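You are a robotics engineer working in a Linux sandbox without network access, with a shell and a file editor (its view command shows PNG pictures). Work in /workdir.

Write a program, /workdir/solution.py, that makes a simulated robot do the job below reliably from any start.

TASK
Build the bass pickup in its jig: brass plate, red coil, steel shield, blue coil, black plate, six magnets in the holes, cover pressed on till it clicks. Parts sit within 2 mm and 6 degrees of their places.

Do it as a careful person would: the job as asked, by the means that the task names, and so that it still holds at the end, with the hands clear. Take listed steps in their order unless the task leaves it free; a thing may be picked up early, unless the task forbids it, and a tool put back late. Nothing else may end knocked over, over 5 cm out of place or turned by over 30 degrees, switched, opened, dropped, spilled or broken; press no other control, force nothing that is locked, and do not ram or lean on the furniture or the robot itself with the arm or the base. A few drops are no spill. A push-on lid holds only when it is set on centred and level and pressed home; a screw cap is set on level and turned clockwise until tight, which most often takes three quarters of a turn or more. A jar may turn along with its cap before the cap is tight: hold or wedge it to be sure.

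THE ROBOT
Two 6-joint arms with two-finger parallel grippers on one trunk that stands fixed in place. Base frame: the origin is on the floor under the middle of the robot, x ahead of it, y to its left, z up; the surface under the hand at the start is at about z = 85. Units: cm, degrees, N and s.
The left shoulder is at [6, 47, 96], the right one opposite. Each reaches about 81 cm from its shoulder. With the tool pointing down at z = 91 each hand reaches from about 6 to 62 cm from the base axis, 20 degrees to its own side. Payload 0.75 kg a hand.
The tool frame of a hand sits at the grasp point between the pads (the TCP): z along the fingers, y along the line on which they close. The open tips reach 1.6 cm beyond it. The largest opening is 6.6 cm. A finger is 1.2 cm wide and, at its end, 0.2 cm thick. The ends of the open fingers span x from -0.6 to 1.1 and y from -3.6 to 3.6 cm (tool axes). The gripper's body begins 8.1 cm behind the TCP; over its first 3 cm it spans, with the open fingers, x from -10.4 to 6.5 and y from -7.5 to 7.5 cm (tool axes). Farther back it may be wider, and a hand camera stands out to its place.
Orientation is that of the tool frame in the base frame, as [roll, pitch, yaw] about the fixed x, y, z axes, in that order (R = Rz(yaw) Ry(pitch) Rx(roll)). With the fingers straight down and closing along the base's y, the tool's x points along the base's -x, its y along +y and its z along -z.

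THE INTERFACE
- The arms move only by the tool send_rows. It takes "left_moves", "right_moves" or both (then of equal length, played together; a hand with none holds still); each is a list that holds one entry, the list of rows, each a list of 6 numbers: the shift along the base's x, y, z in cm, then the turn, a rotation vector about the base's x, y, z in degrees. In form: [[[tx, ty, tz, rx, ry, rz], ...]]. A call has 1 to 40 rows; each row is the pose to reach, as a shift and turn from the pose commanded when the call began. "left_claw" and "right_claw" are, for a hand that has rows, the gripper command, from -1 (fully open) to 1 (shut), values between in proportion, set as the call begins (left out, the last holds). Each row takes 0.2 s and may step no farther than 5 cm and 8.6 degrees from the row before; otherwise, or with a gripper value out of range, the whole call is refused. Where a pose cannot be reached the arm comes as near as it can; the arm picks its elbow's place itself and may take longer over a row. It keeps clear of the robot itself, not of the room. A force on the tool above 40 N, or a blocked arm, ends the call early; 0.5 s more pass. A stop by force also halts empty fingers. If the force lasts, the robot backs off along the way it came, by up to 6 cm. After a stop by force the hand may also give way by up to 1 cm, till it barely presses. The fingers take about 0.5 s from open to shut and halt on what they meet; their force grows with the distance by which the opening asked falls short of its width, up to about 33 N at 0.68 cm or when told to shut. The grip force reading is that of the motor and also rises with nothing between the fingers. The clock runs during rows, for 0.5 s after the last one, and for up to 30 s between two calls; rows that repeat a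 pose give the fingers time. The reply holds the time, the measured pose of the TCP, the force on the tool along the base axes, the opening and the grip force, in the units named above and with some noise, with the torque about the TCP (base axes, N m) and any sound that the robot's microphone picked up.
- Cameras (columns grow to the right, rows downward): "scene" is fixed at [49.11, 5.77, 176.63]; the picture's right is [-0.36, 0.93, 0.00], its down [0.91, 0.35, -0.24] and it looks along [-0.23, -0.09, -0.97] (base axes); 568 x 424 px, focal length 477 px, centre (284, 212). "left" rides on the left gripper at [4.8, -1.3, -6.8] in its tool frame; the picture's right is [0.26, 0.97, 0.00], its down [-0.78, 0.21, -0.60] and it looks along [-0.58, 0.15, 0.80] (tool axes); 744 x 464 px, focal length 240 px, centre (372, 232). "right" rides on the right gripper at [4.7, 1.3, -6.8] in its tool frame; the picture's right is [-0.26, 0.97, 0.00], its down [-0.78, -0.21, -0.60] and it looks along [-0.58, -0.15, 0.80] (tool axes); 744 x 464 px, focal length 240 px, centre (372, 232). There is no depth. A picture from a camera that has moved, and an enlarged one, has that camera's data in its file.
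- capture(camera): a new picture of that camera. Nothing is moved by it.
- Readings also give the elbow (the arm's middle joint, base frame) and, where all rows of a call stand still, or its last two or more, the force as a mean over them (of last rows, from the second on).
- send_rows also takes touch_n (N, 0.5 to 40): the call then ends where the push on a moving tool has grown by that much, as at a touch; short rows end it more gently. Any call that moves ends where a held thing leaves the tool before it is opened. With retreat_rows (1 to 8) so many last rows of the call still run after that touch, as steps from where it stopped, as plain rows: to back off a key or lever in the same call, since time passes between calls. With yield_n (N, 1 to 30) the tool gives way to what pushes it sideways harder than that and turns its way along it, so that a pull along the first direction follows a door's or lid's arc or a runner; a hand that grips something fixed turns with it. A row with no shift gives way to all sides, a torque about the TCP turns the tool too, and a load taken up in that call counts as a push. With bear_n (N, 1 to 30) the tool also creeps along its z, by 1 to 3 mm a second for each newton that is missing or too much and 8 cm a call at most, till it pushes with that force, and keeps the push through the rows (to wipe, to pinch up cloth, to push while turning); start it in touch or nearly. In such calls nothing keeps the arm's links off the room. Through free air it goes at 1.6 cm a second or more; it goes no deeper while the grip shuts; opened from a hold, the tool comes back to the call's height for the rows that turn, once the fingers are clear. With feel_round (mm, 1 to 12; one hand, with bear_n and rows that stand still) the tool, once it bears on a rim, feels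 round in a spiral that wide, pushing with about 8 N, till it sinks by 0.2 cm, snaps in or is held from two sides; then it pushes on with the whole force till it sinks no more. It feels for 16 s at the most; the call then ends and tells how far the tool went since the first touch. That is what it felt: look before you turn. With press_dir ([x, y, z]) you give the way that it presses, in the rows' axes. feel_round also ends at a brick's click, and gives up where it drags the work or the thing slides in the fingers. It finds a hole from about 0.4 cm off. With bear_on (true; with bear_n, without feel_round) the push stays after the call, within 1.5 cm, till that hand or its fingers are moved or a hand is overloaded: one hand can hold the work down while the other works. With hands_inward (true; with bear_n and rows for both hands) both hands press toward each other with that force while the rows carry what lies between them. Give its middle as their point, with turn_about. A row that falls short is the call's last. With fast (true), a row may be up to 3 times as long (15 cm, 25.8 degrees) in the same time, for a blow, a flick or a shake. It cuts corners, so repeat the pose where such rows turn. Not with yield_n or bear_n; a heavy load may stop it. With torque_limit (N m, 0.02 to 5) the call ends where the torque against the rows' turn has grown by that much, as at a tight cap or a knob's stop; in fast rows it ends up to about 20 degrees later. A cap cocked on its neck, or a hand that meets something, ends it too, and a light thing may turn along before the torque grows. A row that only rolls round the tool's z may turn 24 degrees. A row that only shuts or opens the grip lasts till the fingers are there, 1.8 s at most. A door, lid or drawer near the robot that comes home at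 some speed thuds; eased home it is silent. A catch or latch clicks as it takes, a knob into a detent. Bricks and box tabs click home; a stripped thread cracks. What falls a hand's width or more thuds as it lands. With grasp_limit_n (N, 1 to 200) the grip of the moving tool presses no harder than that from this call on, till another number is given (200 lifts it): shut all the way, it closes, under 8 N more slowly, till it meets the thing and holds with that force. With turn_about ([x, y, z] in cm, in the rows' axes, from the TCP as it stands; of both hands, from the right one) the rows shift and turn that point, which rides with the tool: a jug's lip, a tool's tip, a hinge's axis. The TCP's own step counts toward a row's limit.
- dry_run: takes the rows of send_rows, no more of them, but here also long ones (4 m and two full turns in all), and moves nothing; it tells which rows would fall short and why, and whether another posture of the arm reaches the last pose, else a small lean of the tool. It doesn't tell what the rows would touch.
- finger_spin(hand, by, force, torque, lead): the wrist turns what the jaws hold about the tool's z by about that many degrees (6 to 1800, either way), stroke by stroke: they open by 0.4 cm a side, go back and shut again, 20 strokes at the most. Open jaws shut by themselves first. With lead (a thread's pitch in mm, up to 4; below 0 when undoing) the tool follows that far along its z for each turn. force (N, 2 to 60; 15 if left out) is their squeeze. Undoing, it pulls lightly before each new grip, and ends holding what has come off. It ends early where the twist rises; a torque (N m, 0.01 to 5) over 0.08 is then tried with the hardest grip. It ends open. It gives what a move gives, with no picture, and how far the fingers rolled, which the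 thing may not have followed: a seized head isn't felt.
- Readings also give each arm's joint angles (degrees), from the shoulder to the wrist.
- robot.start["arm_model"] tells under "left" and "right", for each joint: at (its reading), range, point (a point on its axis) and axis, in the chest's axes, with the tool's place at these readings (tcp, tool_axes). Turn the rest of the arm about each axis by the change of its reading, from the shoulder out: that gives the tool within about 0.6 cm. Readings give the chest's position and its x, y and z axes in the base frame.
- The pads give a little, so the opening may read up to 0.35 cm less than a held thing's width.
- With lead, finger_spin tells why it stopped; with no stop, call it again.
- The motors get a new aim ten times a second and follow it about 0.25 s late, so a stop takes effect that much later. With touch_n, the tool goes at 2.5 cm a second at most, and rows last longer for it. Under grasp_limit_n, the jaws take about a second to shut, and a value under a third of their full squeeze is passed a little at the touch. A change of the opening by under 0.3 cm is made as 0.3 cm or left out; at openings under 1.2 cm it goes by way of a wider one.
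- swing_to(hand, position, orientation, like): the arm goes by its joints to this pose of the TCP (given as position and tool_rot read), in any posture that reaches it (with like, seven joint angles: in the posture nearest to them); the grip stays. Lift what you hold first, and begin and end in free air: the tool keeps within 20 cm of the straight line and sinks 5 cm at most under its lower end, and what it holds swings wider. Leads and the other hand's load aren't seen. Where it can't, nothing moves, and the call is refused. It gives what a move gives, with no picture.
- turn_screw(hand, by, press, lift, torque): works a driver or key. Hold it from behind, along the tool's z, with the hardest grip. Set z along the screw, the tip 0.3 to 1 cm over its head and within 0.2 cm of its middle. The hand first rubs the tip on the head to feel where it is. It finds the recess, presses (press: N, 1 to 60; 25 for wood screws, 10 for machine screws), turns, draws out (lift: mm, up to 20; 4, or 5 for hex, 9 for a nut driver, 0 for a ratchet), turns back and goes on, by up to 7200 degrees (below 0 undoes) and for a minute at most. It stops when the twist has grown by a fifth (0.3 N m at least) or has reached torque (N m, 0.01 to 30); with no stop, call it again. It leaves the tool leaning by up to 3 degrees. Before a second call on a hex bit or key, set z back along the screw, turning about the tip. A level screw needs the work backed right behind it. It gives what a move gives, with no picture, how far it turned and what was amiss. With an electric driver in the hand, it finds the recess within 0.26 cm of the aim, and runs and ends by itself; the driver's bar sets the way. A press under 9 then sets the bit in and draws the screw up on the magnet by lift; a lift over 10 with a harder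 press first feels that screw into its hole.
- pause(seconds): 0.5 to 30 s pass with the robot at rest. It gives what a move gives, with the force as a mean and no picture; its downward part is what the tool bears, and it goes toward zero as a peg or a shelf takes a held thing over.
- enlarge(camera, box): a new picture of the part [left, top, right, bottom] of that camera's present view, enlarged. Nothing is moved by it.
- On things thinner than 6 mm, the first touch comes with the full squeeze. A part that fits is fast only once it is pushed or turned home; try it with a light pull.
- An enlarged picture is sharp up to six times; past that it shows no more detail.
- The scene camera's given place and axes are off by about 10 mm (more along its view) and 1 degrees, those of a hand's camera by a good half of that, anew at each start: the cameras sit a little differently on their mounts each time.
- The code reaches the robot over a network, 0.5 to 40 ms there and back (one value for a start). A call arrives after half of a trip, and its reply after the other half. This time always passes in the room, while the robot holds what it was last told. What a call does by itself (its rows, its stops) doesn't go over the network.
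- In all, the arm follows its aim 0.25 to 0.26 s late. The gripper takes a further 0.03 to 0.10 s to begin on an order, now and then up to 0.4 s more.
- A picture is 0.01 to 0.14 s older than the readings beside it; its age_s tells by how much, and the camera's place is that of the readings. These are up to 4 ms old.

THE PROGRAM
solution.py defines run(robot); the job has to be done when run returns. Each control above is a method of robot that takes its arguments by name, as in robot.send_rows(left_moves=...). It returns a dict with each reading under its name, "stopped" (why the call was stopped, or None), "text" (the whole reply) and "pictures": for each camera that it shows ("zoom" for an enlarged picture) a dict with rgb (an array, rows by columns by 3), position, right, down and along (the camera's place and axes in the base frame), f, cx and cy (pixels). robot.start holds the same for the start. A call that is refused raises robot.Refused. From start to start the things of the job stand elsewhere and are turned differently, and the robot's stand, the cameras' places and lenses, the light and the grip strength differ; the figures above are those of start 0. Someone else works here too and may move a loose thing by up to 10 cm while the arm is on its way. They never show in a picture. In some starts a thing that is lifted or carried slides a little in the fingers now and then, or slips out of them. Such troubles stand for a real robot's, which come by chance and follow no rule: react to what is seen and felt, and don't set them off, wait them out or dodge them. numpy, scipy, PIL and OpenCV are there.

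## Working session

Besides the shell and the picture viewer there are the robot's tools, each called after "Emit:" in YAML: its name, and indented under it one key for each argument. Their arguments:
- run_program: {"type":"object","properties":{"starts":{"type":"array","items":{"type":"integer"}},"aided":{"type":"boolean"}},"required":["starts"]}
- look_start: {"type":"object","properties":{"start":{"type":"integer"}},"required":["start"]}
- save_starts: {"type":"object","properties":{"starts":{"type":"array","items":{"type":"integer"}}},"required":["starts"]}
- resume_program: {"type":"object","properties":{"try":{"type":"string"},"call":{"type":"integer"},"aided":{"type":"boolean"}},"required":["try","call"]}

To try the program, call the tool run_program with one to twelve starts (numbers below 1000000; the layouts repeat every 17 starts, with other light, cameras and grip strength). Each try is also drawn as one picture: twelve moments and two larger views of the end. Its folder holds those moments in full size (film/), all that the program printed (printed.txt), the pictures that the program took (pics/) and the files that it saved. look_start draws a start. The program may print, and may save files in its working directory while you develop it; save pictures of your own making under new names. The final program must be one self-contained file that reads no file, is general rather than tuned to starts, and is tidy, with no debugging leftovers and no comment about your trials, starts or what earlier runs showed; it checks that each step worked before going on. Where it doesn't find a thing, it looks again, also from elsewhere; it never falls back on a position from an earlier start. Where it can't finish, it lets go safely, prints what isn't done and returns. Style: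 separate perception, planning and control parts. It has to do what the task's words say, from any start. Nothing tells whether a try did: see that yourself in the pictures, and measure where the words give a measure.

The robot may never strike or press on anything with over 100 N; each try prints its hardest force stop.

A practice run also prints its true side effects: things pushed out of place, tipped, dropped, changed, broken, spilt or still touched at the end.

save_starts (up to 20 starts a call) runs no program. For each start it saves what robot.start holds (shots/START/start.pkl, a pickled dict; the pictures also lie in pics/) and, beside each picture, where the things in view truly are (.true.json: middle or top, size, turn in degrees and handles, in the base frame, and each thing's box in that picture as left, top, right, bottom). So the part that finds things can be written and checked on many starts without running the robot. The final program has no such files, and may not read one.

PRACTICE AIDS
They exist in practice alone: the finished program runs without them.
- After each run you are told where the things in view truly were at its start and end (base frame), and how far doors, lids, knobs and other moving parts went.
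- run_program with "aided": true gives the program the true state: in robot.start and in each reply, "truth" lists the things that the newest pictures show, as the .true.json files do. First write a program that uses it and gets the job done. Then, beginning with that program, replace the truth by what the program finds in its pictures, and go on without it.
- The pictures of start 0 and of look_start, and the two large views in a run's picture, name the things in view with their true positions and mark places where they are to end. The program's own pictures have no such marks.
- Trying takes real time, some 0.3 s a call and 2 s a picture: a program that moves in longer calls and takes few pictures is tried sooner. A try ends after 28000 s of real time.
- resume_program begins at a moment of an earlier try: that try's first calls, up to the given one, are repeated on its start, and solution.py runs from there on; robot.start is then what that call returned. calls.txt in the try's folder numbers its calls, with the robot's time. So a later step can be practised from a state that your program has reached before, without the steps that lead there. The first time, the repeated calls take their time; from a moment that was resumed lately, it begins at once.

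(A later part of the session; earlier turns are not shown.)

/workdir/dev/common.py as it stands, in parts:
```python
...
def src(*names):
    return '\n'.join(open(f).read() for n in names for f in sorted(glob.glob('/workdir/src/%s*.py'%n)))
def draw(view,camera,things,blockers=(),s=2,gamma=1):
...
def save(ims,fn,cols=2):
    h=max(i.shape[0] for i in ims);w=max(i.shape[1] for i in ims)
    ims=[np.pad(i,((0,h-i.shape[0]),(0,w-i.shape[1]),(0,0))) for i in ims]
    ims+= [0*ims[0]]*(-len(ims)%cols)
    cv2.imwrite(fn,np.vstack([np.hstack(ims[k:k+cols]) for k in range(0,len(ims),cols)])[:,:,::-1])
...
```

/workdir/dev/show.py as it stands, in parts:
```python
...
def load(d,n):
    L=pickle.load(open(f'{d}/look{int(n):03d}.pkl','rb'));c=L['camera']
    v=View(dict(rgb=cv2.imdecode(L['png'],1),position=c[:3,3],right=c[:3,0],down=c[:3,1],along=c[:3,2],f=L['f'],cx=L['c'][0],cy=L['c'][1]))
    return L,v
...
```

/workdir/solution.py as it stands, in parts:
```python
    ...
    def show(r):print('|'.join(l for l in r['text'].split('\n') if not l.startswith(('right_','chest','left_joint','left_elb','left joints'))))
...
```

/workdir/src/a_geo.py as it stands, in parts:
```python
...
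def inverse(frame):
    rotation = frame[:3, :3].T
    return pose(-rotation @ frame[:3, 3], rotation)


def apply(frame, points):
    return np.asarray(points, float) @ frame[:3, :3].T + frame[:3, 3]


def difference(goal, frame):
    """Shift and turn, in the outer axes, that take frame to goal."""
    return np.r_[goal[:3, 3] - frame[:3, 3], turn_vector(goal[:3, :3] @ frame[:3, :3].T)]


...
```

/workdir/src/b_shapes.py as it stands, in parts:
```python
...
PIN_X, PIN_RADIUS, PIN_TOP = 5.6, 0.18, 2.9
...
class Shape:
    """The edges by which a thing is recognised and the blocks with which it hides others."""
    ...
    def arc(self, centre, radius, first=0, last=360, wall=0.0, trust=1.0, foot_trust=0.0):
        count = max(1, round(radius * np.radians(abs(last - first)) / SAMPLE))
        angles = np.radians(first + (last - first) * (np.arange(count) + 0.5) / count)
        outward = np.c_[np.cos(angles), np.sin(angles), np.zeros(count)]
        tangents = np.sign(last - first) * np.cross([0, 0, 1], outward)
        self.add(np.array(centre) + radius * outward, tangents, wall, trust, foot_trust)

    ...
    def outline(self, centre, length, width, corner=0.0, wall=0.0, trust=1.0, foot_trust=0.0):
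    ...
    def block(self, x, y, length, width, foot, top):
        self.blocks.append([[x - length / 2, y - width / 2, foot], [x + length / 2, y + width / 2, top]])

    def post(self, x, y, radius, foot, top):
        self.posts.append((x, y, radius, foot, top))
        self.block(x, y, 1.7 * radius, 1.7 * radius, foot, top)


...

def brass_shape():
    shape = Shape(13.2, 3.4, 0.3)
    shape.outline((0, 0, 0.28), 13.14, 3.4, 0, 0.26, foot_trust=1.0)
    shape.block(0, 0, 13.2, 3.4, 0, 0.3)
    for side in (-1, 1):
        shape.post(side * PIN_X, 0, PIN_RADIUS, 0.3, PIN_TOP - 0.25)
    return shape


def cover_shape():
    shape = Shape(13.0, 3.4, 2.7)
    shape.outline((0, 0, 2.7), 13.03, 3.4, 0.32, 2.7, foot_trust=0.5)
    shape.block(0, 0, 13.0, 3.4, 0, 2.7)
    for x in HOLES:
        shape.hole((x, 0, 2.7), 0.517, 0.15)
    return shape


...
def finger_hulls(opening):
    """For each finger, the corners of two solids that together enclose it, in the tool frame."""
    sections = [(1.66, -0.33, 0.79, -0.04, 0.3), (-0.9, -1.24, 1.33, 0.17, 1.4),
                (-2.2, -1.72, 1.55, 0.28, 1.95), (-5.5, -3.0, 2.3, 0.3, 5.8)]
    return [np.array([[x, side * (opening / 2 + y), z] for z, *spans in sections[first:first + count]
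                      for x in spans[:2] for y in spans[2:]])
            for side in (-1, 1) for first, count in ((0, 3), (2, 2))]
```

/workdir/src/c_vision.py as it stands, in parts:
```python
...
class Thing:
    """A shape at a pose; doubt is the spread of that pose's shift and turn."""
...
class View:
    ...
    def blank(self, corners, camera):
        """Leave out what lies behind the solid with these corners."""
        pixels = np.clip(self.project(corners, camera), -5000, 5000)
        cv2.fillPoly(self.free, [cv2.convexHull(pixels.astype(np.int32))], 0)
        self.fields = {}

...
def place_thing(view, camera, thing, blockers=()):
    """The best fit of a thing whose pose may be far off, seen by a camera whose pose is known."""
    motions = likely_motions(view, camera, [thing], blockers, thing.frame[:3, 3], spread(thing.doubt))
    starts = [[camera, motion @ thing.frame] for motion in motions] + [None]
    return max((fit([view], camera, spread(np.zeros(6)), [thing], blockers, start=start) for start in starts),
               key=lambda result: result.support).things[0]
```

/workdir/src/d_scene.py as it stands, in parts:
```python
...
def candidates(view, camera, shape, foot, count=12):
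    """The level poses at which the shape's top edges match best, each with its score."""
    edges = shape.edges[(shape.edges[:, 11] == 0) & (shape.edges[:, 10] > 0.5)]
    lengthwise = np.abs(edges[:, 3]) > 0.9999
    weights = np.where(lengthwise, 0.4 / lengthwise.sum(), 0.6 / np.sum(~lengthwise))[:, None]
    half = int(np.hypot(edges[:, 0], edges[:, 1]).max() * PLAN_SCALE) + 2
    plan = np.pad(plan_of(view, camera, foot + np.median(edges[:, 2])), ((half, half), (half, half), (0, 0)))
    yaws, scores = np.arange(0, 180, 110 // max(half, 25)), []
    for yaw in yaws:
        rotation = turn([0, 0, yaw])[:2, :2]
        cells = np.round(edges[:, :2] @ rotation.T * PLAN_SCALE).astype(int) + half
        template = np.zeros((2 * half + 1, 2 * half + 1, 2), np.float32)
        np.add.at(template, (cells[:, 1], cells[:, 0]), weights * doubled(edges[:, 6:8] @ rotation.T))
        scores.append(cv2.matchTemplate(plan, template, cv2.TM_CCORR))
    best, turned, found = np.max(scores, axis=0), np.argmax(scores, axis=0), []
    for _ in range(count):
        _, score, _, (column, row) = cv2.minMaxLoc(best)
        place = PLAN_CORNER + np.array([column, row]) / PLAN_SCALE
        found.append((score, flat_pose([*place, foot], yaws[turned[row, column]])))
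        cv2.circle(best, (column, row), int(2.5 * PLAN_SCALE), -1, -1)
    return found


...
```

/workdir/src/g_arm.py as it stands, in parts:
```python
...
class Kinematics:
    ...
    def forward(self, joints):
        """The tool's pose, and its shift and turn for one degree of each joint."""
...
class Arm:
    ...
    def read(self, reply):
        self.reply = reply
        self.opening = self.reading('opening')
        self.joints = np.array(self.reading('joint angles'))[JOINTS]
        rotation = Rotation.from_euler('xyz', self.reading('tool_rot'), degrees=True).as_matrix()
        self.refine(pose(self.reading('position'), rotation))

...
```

```bash
cd /workdir && cat > dev/an12.py <<'E'
exec(open('dev/common.py').read());exec(src('a','b','c','f','g'))
np.set_printoptions(precision=2,suppress=True,linewidth=220,sign=' ',floatmode='fixed')
class Rb:pass
rb=Rb();rb.start=pickle.load(open('shots/0/start.pkl','rb'));K={s:Arm(rb,s).kinematics for s in('left','right')}
L=pickle.load(open(sys.argv[1]+'/log.pkl','rb'))
for i,e in list(enumerate(L))[int(sys.argv[2]):int(sys.argv[3])]:
    T,J=K[e['side']].forward(e['q']);f=np.array(e['f']);tau=J.T@np.r_[f*.573,e['m']+np.cross(-T[:3,2]*.2,f)]
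    a0,q0,l0=e['before'];k=[0,1,2,4]
    print('%2d'%i,e['side'][0],'%2d'%len(e['aims']),'da',(e['aims'][-1]-a0)[k],'dq',(e['q']-q0)[k],'a-q',(e['aims'][-1]-e['q']),'lead',e['lead'][1:3],'tau',tau[k])
E
python dev/an12.py runs/012_start0 12 80
```

```text
12 l 20 da [ 34.17  72.57 -73.25  -4.88] dq [ 34.51  70.66 -69.42  -6.88] a-q [ 0.24  1.91 -3.30 -0.47  1.41  0.35] lead [ 0.90 -0.33] tau [ 0.18 -1.91  1.07  0.02]
13 l  3 da [-0.88  3.94  2.38 -3.59] dq [-0.76  3.42  3.21 -4.26] a-q [ 0.12  2.40 -4.06 -0.40  2.08  0.28] lead [ 0.90  0.33] tau [ 0.34 -2.18  0.92 -0.25]
14 l  3 da [ 0.45 -3.74  1.17 -1.61] dq [ 0.27 -0.30 -0.32 -0.38] a-q [ 0.27 -1.06 -2.59 -0.47  0.84  0.32] lead [-1.45  0.33] tau [ 0.10  4.09  2.25  0.19]
15 l  3 da [-0.39  0.08  1.08 -1.20] dq [-0.15 -0.07  0.37 -1.29] a-q [ 0.03 -0.91 -1.88 -0.49  0.93  0.20] lead [-1.31  0.33] tau [ 0.08  4.25 -0.58  0.50]
16 l  3 da [ 0.37 -0.84  2.23 -1.31] dq [ 0.12 -0.64  2.16 -1.20] a-q [ 0.27 -1.12 -1.82 -0.55  0.82  0.36] lead [-1.45  0.33] tau [-0.48  4.36 -0.31  0.40]
17 l  2 da [-0.41  0.17  0.60 -0.82] dq [-0.26 -0.12  0.86 -1.02] a-q [ 0.12 -0.89 -2.04 -0.49  1.03  0.09] lead [-1.16  0.33] tau [ 0.01  4.51 -0.52  0.51]
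18 l  2 da [ 0.46  0.16  0.18 -0.27] dq [ 0.23 -0.02  0.18 -0.24] a-q [ 0.35 -0.71 -2.03 -0.59  1.00  0.38] lead [-0.99  0.33] tau [-0.21  3.16 -0.93  0.51]
19 l  2 da [-0.38 -0.03  0.15 -0.18] dq [-0.11 -0.10  0.28 -0.17] a-q [ 0.08 -0.64 -2.16 -0.46  0.99  0.06] lead [-1.02  0.33] tau [ 0.28  3.71 -0.92  0.46]
20 l  2 da [ 0.36  0.18  0.09 -0.21] dq [ 0.06  0.00  0.14 -0.18] a-q [ 0.38 -0.46 -2.20 -0.51  0.96  0.40] lead [-0.84  0.33] tau [-0.96  3.82 -0.67  0.51]
21 l  4 da [ 0.00  0.00  0.00  0.00] dq [ 0.10 -0.37  0.68 -0.59] a-q [ 0.28 -0.09 -2.89 -0.29  1.54  0.18] lead [-0.84  0.33] tau [ 0.10 -0.68 -0.44 -0.44]
22 l  6 da [ 0.05 -0.16 -4.55  4.67] dq [ 0.11  0.13 -4.17  4.65] a-q [ 0.22 -0.38 -3.27 -0.23  1.57 -0.10] lead [-1.13 -0.33] tau [ 0.01  3.64  2.48 -0.51]
23 l 21 da [  4.43 -19.09  33.19 -13.51] dq [  3.94 -19.62  29.04  -9.83] a-q [ 0.70  0.16  0.88 -1.18 -2.11  0.87] lead [-1.45  0.33] tau [-0.30 -1.32 -1.15  0.51]
24 l  3 da [ 0.88 -2.67  5.49 -6.25] dq [ 0.68 -0.24  5.03 -6.05] a-q [ 0.91 -2.06  0.96 -1.64 -2.36  1.68] lead [-1.45  0.33] tau [-0.57  4.69 -1.01  0.49]
25 l  3 da [ 0.14  1.01  2.06 -3.07] dq [ 0.13  0.14  2.29 -3.41] a-q [ 0.92 -1.02  0.38 -1.59 -2.07  1.60] lead [-0.44  0.33] tau [-0.50  3.24 -0.73  0.54]
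26 l  3 da [ 0.07  2.02 -1.97  1.90] dq [ 0.29  0.51 -1.01  0.88] a-q [ 0.71  0.49 -0.58 -1.37 -1.04  1.43] lead [ 0.90 -0.33] tau [-0.27 -0.93  2.67 -0.46]
27 l  3 da [-0.38 -0.08  1.95 -1.83] dq [ 0.04 -0.00  1.25 -1.32] a-q [ 0.29  0.41  0.11 -1.23 -1.56  1.05] lead [ 0.82  0.33] tau [ 0.52 -0.64 -1.16  0.57]
28 l  2 da [-0.14  0.44 -1.30  0.87] dq [-0.06  0.35 -0.69  0.49] a-q [ 0.21  0.50 -0.50 -1.25 -1.18  0.93] lead [ 0.90 -0.33] tau [ 0.21 -1.90  2.25 -0.46]
29 l  2 da [-0.04  0.47 -0.31 -0.16] dq [-0.22  0.57 -0.53 -0.03] a-q [ 0.40  0.59 -0.66 -1.22 -1.33  1.10] lead [ 0.90 -0.33] tau [ 0.72 -1.17  2.38 -0.00]
30 l  2 da [ 0.46 -1.12  0.67  0.41] dq [ 0.15  0.04  0.04  0.07] a-q [ 0.71 -0.57 -0.02 -1.33 -0.99  1.50] lead [-0.26  0.31] tau [-0.03  1.22 -0.02 -0.44]
31 l  2 da [ 0.01  0.45 -0.67  0.22] dq [ 0.01  0.01 -0.04  0.18] a-q [ 0.72 -0.13 -0.64 -1.33 -0.95  1.32] lead [ 0.18 -0.32] tau [-0.27  0.01  2.28 -0.44]
32 l  2 da [ 0.04 -0.02  1.45 -1.43] dq [-0.00 -0.01  0.30 -0.68] a-q [ 0.75 -0.14  0.50 -1.31 -1.70  1.27] lead [ 0.17  0.33] tau [-0.09 -0.19 -1.08  0.50]
33 l  2 da [ 0.04  0.11  0.78 -0.90] dq [-0.02  0.00  0.22 -0.36] a-q [ 0.81 -0.03  1.07 -1.26 -2.23  1.26] lead [ 0.29  0.33] tau [-0.02 -1.49 -1.88  0.63]
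34 l  2 da [ 0.06 -0.04  0.57 -0.54] dq [-0.01 -0.13  0.33 -0.50] a-q [ 0.88  0.07  1.31 -1.24 -2.27  1.32] lead [ 0.25  0.33] tau [-0.47 -3.17 -4.17  0.74]
35 l  2 da [ 0.08 -0.13  0.50 -0.37] dq [-0.02 -0.26  0.49 -0.63] a-q [ 0.98  0.20  1.32 -1.33 -2.01  1.43] lead [ 0.12  0.33] tau [-0.46 -1.79 -4.17  0.66]
36 l  3 da [ 0.00  0.00  0.00  0.00] dq [-0.03  0.15 -0.30 -0.12] a-q [ 0.97  0.22  1.26 -1.34 -1.94  1.43] lead [ 0.12  0.33] tau [ 0.15  0.24 -1.26  0.48]
37 l  6 da [-0.35 -1.60 -4.86  6.47] dq [ 0.04  0.05 -2.84  5.24] a-q [ 0.58 -1.43 -0.76 -1.50 -0.72  1.21] lead [-1.45 -0.33] tau [-0.19  3.39  2.04 -0.46]
38 l  2 da [ 0.00 -1.50 -2.49  3.97] dq [-0.03 -0.93 -3.50  4.79] a-q [ 0.60 -2.01  0.25 -1.24 -1.54  1.30] lead [-1.45 -0.33] tau [ 0.39  3.97  2.40 -0.47]
39 l 17 da [-39.15 -50.70  34.91  21.72] dq [-39.62 -51.52  33.92  20.96] a-q [ 1.09 -0.97  0.86 -1.16 -0.84  1.49] lead [-1.45  0.33] tau [ 0.54  2.33  2.38 -0.49]
40 r 18 da [ 39.22  66.99 -60.30 -10.88] dq [ 39.57  65.56 -57.99 -12.12] a-q [ 0.54  0.80 -1.00 -0.69  0.21  0.76] lead [ 0.90 -0.33] tau [-0.08 -2.78  1.50 -0.38]
41 r  3 da [-0.94 -2.95  4.39 -4.72] dq [-0.55 -0.40  4.30 -4.94] a-q [ 0.13 -1.73 -0.93 -0.19  0.45  0.58] lead [-1.45  0.33] tau [-0.05  4.78 -0.97  0.41]
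42 r  3 da [-0.05  0.51  1.62 -2.14] dq [ 0.01 -0.11  1.72 -2.26] a-q [ 0.07 -1.09 -1.04 -0.23  0.59  0.37] lead [-0.83  0.33] tau [-0.09  3.04 -1.18  0.36]
43 r  3 da [-0.10  0.41  1.90 -2.31] dq [-0.01 -0.03  2.44 -2.43] a-q [-0.02 -0.65 -1.57 -0.28  0.72  0.23] lead [-0.39  0.33] tau [ 0.16  3.19 -1.22  0.38]
44 r  2 da [-0.11  0.57  0.05 -0.63] dq [-0.04  0.01  0.02 -0.54] a-q [-0.10 -0.10 -1.54 -0.21  0.63  0.10] lead [ 0.16  0.33] tau [ 0.19  0.87  0.28  0.35]
45 r  3 da [-0.06  0.45  1.35 -1.80] dq [-0.15  0.09  0.78 -1.68] a-q [-0.00  0.29 -1.02 -0.28  0.55  0.20] lead [ 0.52  0.33] tau [ 0.56 -0.45 -1.49  0.40]
46 r  2 da [ 0.39 -0.69  0.38  0.33] dq [ 0.08 -0.05  0.28 -0.00] a-q [ 0.32 -0.35 -0.93 -0.36  0.88  0.38] lead [-0.12  0.33] tau [ 0.43  0.82 -1.23 -0.34]
47 r  2 da [ 0.00  0.19  0.51 -0.70] dq [ 0.04 -0.01  0.69 -0.28] a-q [ 0.28 -0.14 -1.11 -0.32  0.47  0.34] lead [ 0.09  0.33] tau [-0.55  0.94 -1.67  0.37]
48 r  2 da [-0.28  0.91 -1.00  0.07] dq [-0.00  0.02 -0.03 -0.00] a-q [ 0.01  0.75 -2.07 -0.27  0.54  0.05] lead [ 0.90 -0.33] tau [ 0.24 -1.18  1.69  0.32]
49 r  2 da [-0.01  0.09 -0.32  0.23] dq [-0.02  0.00 -0.02 -0.04] a-q [ 0.02  0.84 -2.38 -0.31  0.81  0.05] lead [ 0.90 -0.33] tau [ 0.14 -1.37  1.32  0.31]
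50 r  2 da [-0.01  0.20 -0.53  0.33] dq [ 0.02  0.03 -0.39  0.00] a-q [-0.02  1.01 -2.51 -0.26  1.13 -0.05] lead [ 0.90 -0.33] tau [ 0.33 -1.17  1.88 -0.35]
51 r  2 da [-0.01 -0.55  0.85 -0.30] dq [-0.01  0.01 -0.02 -0.00] a-q [-0.03  0.44 -1.65 -0.26  0.84 -0.05] lead [ 0.34  0.33] tau [ 0.52  0.38 -0.91  0.26]
52 r  2 da [-0.01 -0.18  0.20 -0.02] dq [-0.01 -0.00  0.02 -0.01] a-q [-0.03  0.27 -1.47 -0.26  0.83 -0.05] lead [ 0.16  0.33] tau [-0.66 -0.35 -0.65  0.02]
53 r  4 da [ 0.00  0.00  0.00  0.00] dq [-0.01 -0.05  0.17 -0.15] a-q [-0.02  0.32 -1.64 -0.26  0.98 -0.05] lead [ 0.21  0.33] tau [-0.01  0.23 -2.43  0.48]
54 r  6 da [ 0.37 -0.66 -4.67  5.34] dq [ 0.09 -0.11 -3.78  4.98] a-q [ 0.26 -0.23 -2.53 -0.19  1.33 -0.04] lead [-0.45 -0.33] tau [-0.18  1.89  2.22 -0.35]
55 r 20 da [10.68  0.03 -7.12  7.43] dq [ 10.38   0.20 -10.29  10.15] a-q [ 0.57 -0.40  0.65 -1.05 -1.39  0.13] lead [-0.42 -0.33] tau [-0.23 -0.70 -1.23  0.36]
56 r  3 da [ 0.07 -4.06  7.89 -7.32] dq [ 0.20 -1.63  7.90 -7.33] a-q [ 0.33 -2.98  0.92 -1.31 -1.29 -0.05] lead [-1.45  0.33] tau [-0.44  5.05 -0.86  0.35]
57 r  2 da [-0.41  0.72  0.63 -1.23] dq [-0.30 -0.18  1.03 -1.19] a-q [ 0.11 -2.25  0.82 -1.14 -1.23  0.19] lead [-0.55  0.33] tau [-0.06  2.61 -0.31 -0.22]
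58 r  3 da [ 0.57  1.95 -1.60  0.79] dq [ 0.18 -0.03 -0.10  0.33] a-q [ 0.50 -0.27 -0.67 -1.16 -0.77  0.97] lead [ 0.90 -0.33] tau [ 0.16 -0.72  1.50 -0.17]
59 r  2 da [ 0.17  0.60 -1.06  0.41] dq [ 0.09  0.11 -1.05  0.49] a-q [ 0.58  0.22 -0.68 -1.17 -0.84  1.06] lead [ 0.90 -0.33] tau [-0.07 -1.74  2.13 -0.38]
60 r  4 da [ 0.12 -0.00  3.16 -3.12] dq [ 0.25  0.11  2.01 -2.66] a-q [ 0.44  0.10  0.47 -1.06 -1.30  0.48] lead [ 0.78  0.33] tau [-0.12 -2.35 -1.65  0.37]
61 r  2 da [-0.48 -0.39  0.30  0.18] dq [-0.19  0.02  0.17  0.04] a-q [ 0.16 -0.30  0.60 -0.93 -1.17  0.47] lead [ 0.38  0.33] tau [ 0.22 -1.30 -0.97 -0.28]
62 r  2 da [-0.07 -0.16  0.64 -0.45] dq [-0.23 -0.10  0.83 -0.01] a-q [ 0.22 -0.51  0.67 -0.92 -1.52  0.46] lead [ 0.22  0.33] tau [ 0.28 -1.08 -1.73  0.38]
63 r  2 da [ 0.47  0.98 -1.18  0.10] dq [-0.00  0.44 -0.51 -0.02] a-q [ 0.68  0.04  0.00 -1.07 -1.40  0.88] lead [ 0.90 -0.33] tau [-0.50 -2.56  1.96 -0.18]
64 r  2 da [ 0.16 -0.25 -0.33  0.53] dq [ 0.19  0.01 -0.47  0.36] a-q [ 0.66 -0.22  0.15 -1.13 -1.22  0.90] lead [ 0.64 -0.33] tau [-0.26 -2.19  1.48 -0.26]
65 r  2 da [-0.33 -0.78  0.77  0.07] dq [-0.01  0.03 -0.04  0.07] a-q [ 0.33 -1.03  0.95 -1.02 -1.22  0.54] lead [-0.17  0.33] tau [-0.32 -0.30 -1.99 -0.26]
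66 r  2 da [-0.01 -0.15  0.09  0.06] dq [-0.04 -0.00  0.02  0.04] a-q [ 0.37 -1.18  1.03 -1.08 -1.20  0.60] lead [-0.33  0.33] tau [-0.23  0.43 -1.59 -0.42]
67 r  2 da [ 0.30  0.29  0.84 -1.17] dq [ 0.02 -0.06  0.79 -0.62] a-q [ 0.64 -0.84  1.07 -1.03 -1.75  0.60] lead [ 0.02  0.33] tau [-0.52 -0.60 -1.62  0.31]
68 r  3 da [ 0.03  0.46  1.07 -1.50] dq [ 0.02  0.08  1.54 -1.87] a-q [ 0.65 -0.46  0.60 -0.92 -1.38  0.44] lead [ 0.40  0.33] tau [-0.65 -0.49 -1.38  0.30]
69 r  2 da [ 0.01  0.31  0.29 -0.59] dq [ 0.03  0.04  0.50 -0.69] a-q [ 0.63 -0.19  0.40 -0.91 -1.28  0.42] lead [ 0.67  0.33] tau [-0.31 -1.00 -1.63  0.30]
70 r  2 da [-0.34  0.40  0.32 -0.63] dq [-0.07  0.07  0.19 -0.47] a-q [ 0.36  0.14  0.52 -0.91 -1.45  0.49] lead [ 0.90  0.33] tau [ 0.26 -3.08 -2.07  0.39]
71 r  3 da [-0.02  0.28  0.70 -0.95] dq [-0.08  0.13  1.12 -1.22] a-q [ 0.42  0.30  0.11 -1.07 -1.18  0.55] lead [ 0.90  0.33] tau [ 0.14 -1.90 -2.07  0.24]
72 r  2 da [ 0.26  0.33  0.16 -0.54] dq [ 0.00  0.03  0.00 -0.14] a-q [ 0.67  0.60  0.27 -1.14 -1.57  0.76] lead [ 0.90  0.33] tau [-0.59 -3.46 -2.11  0.28]
73 r  2 da [ 0.00  0.25  0.27 -0.51] dq [ 0.03  0.08  0.04 -0.26] a-q [ 0.65  0.77  0.51 -1.09 -1.82  0.64] lead [ 0.90  0.33] tau [-0.30 -5.32 -2.00  0.36]
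74 r  2 da [-0.34  0.11  0.37 -0.40] dq [-0.03  0.01  0.03 -0.17] a-q [ 0.34  0.87  0.84 -1.09 -2.06  0.17] lead [ 0.90  0.33] tau [ 0.12 -7.26 -4.44  0.75]
75 r  3 da [ 0.00  0.00  0.00  0.00] dq [-0.12  0.48  0.37 -0.21] a-q [ 0.33  0.24  0.76 -1.20 -1.78  0.35] lead [ 0.90  0.33] tau [-0.31 -2.22 -1.09  0.26]
76 r  6 da [ 0.35 -0.86 -4.95  5.61] dq [ 0.14  0.18 -3.83  4.83] a-q [ 0.54 -0.80 -0.36 -1.35 -1.00  0.86] lead [-0.14 -0.33] tau [-0.38 -0.25  1.97 -0.31]
77 r  3 da [ 0.00 -2.18 -3.23  4.07] dq [ 0.09 -0.29 -3.70  4.20] a-q [ 0.44 -2.70  0.10 -1.21 -1.13  0.31] lead [-1.45 -0.33] tau [ 0.21  4.63  2.38 -0.36]
78 r 19 da [-48.48 -65.49  59.64  14.63] dq [-48.86 -67.90  59.42  14.81] a-q [ 0.72 -0.43  0.61 -1.03 -1.22  0.60] lead [-1.45  0.33] tau [ 0.23  2.45  1.24 -0.37]
```

```bash
cd /workdir && python3 - <<'E'
s=open('src/b_shapes.py').read()
old=s[s.index("def brass_shape"):s.index("def cover_shape")]
s=s.replace(old,'''def brass_shape():
    """Its rounded rim mirrors the light, so the chamfered tips of its pins count for more."""
    shape = Shape(13.2, 3.4, 0.3)
    shape.outline((0, 0, 0.27), 13.17, 3.38, 0, 0.26, 0.6)
    shape.block(0, 0, 13.2, 3.4, 0, 0.3)
    for side in (-1, 1):
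        shape.post(side * PIN_X, 0, PIN_RADIUS, 0.3, PIN_TOP - 0.2)
        shape.arc((side * PIN_X, 0, PIN_TOP - 0.15), PIN_RADIUS, wall=2.45, trust=2.0, foot_trust=1.5)
        shape.arc((side * PIN_X, 0, PIN_TOP), PIN_RADIUS / 2, trust=2.0)
    return shape


''')
open('src/b_shapes.py','w').write(s)
s=open('src/d_scene.py').read()
s=s.replace("edges = shape.edges[(shape.edges[:, 11] == 0) & (shape.edges[:, 10] > 0.5)]","edges = shape.edges[(shape.edges[:, 11] == 0) & (np.abs(shape.edges[:, 10] - 1) < 0.5)]")
open('src/d_scene.py','w').write(s)
E
cat > dev/t7.py <<'E'
import sys;sys.argv=sys.argv[:1];exec(open('dev/show.py').read())
np.set_printoptions(precision=2,suppress=True,linewidth=220)
ims=[]
for n in (8,9,10,11):
    L,v=load('runs/012_start0',n)
    for h in finger_hulls(L['opening']):v.blank(h,L['mount'])
    t=place_thing(v,L['mount'],Thing('brass plate',L['postheld'],GRASPED));jig=dict(L['post'])['jig']
    W=inverse(jig)@L['tool']@t.frame
    print(n,t.seen,t.support,difference(t.frame,L['postheld']),t.doubt,apply(W,[[6.6,0,0],[-6.6,0,0]]).ravel())
    ims.append(draw(v,L['mount'],[t],s=3)[100:1100,900:1500])
save(ims,'dev/a.png',4)
E
python dev/t7.py
```

```text
8 669.75 0.7127194505252 [ 0.03 -0.   -0.04 -0.65 -0.17  0.06] [0.02 0.01 0.03 0.25 0.19 0.12] [-6.89 -0.31  6.46  6.31 -0.46  6.36]
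9 668.25 0.6882680721482376 [ 0.05 -0.01 -0.05 -0.65 -0.11  0.07] [0.02 0.01 0.02 0.24 0.16 0.12] [-6.5  -0.01  4.09  6.7  -0.05  4.02]
10 667.25 0.7137893098430336 [ 0.06 -0.   -0.03 -0.74  0.08  0.08] [0.02 0.01 0.02 0.24 0.17 0.13] [-6.48  0.1   2.26  6.72  0.09  2.27]
11 667.25 0.7012918607122238 [ 0.04 -0.   -0.04 -0.18  0.11 -0.07] [0.02 0.01 0.02 0.26 0.17 0.14] [-6.5   0.03  1.62  6.7   0.06  1.81]
```

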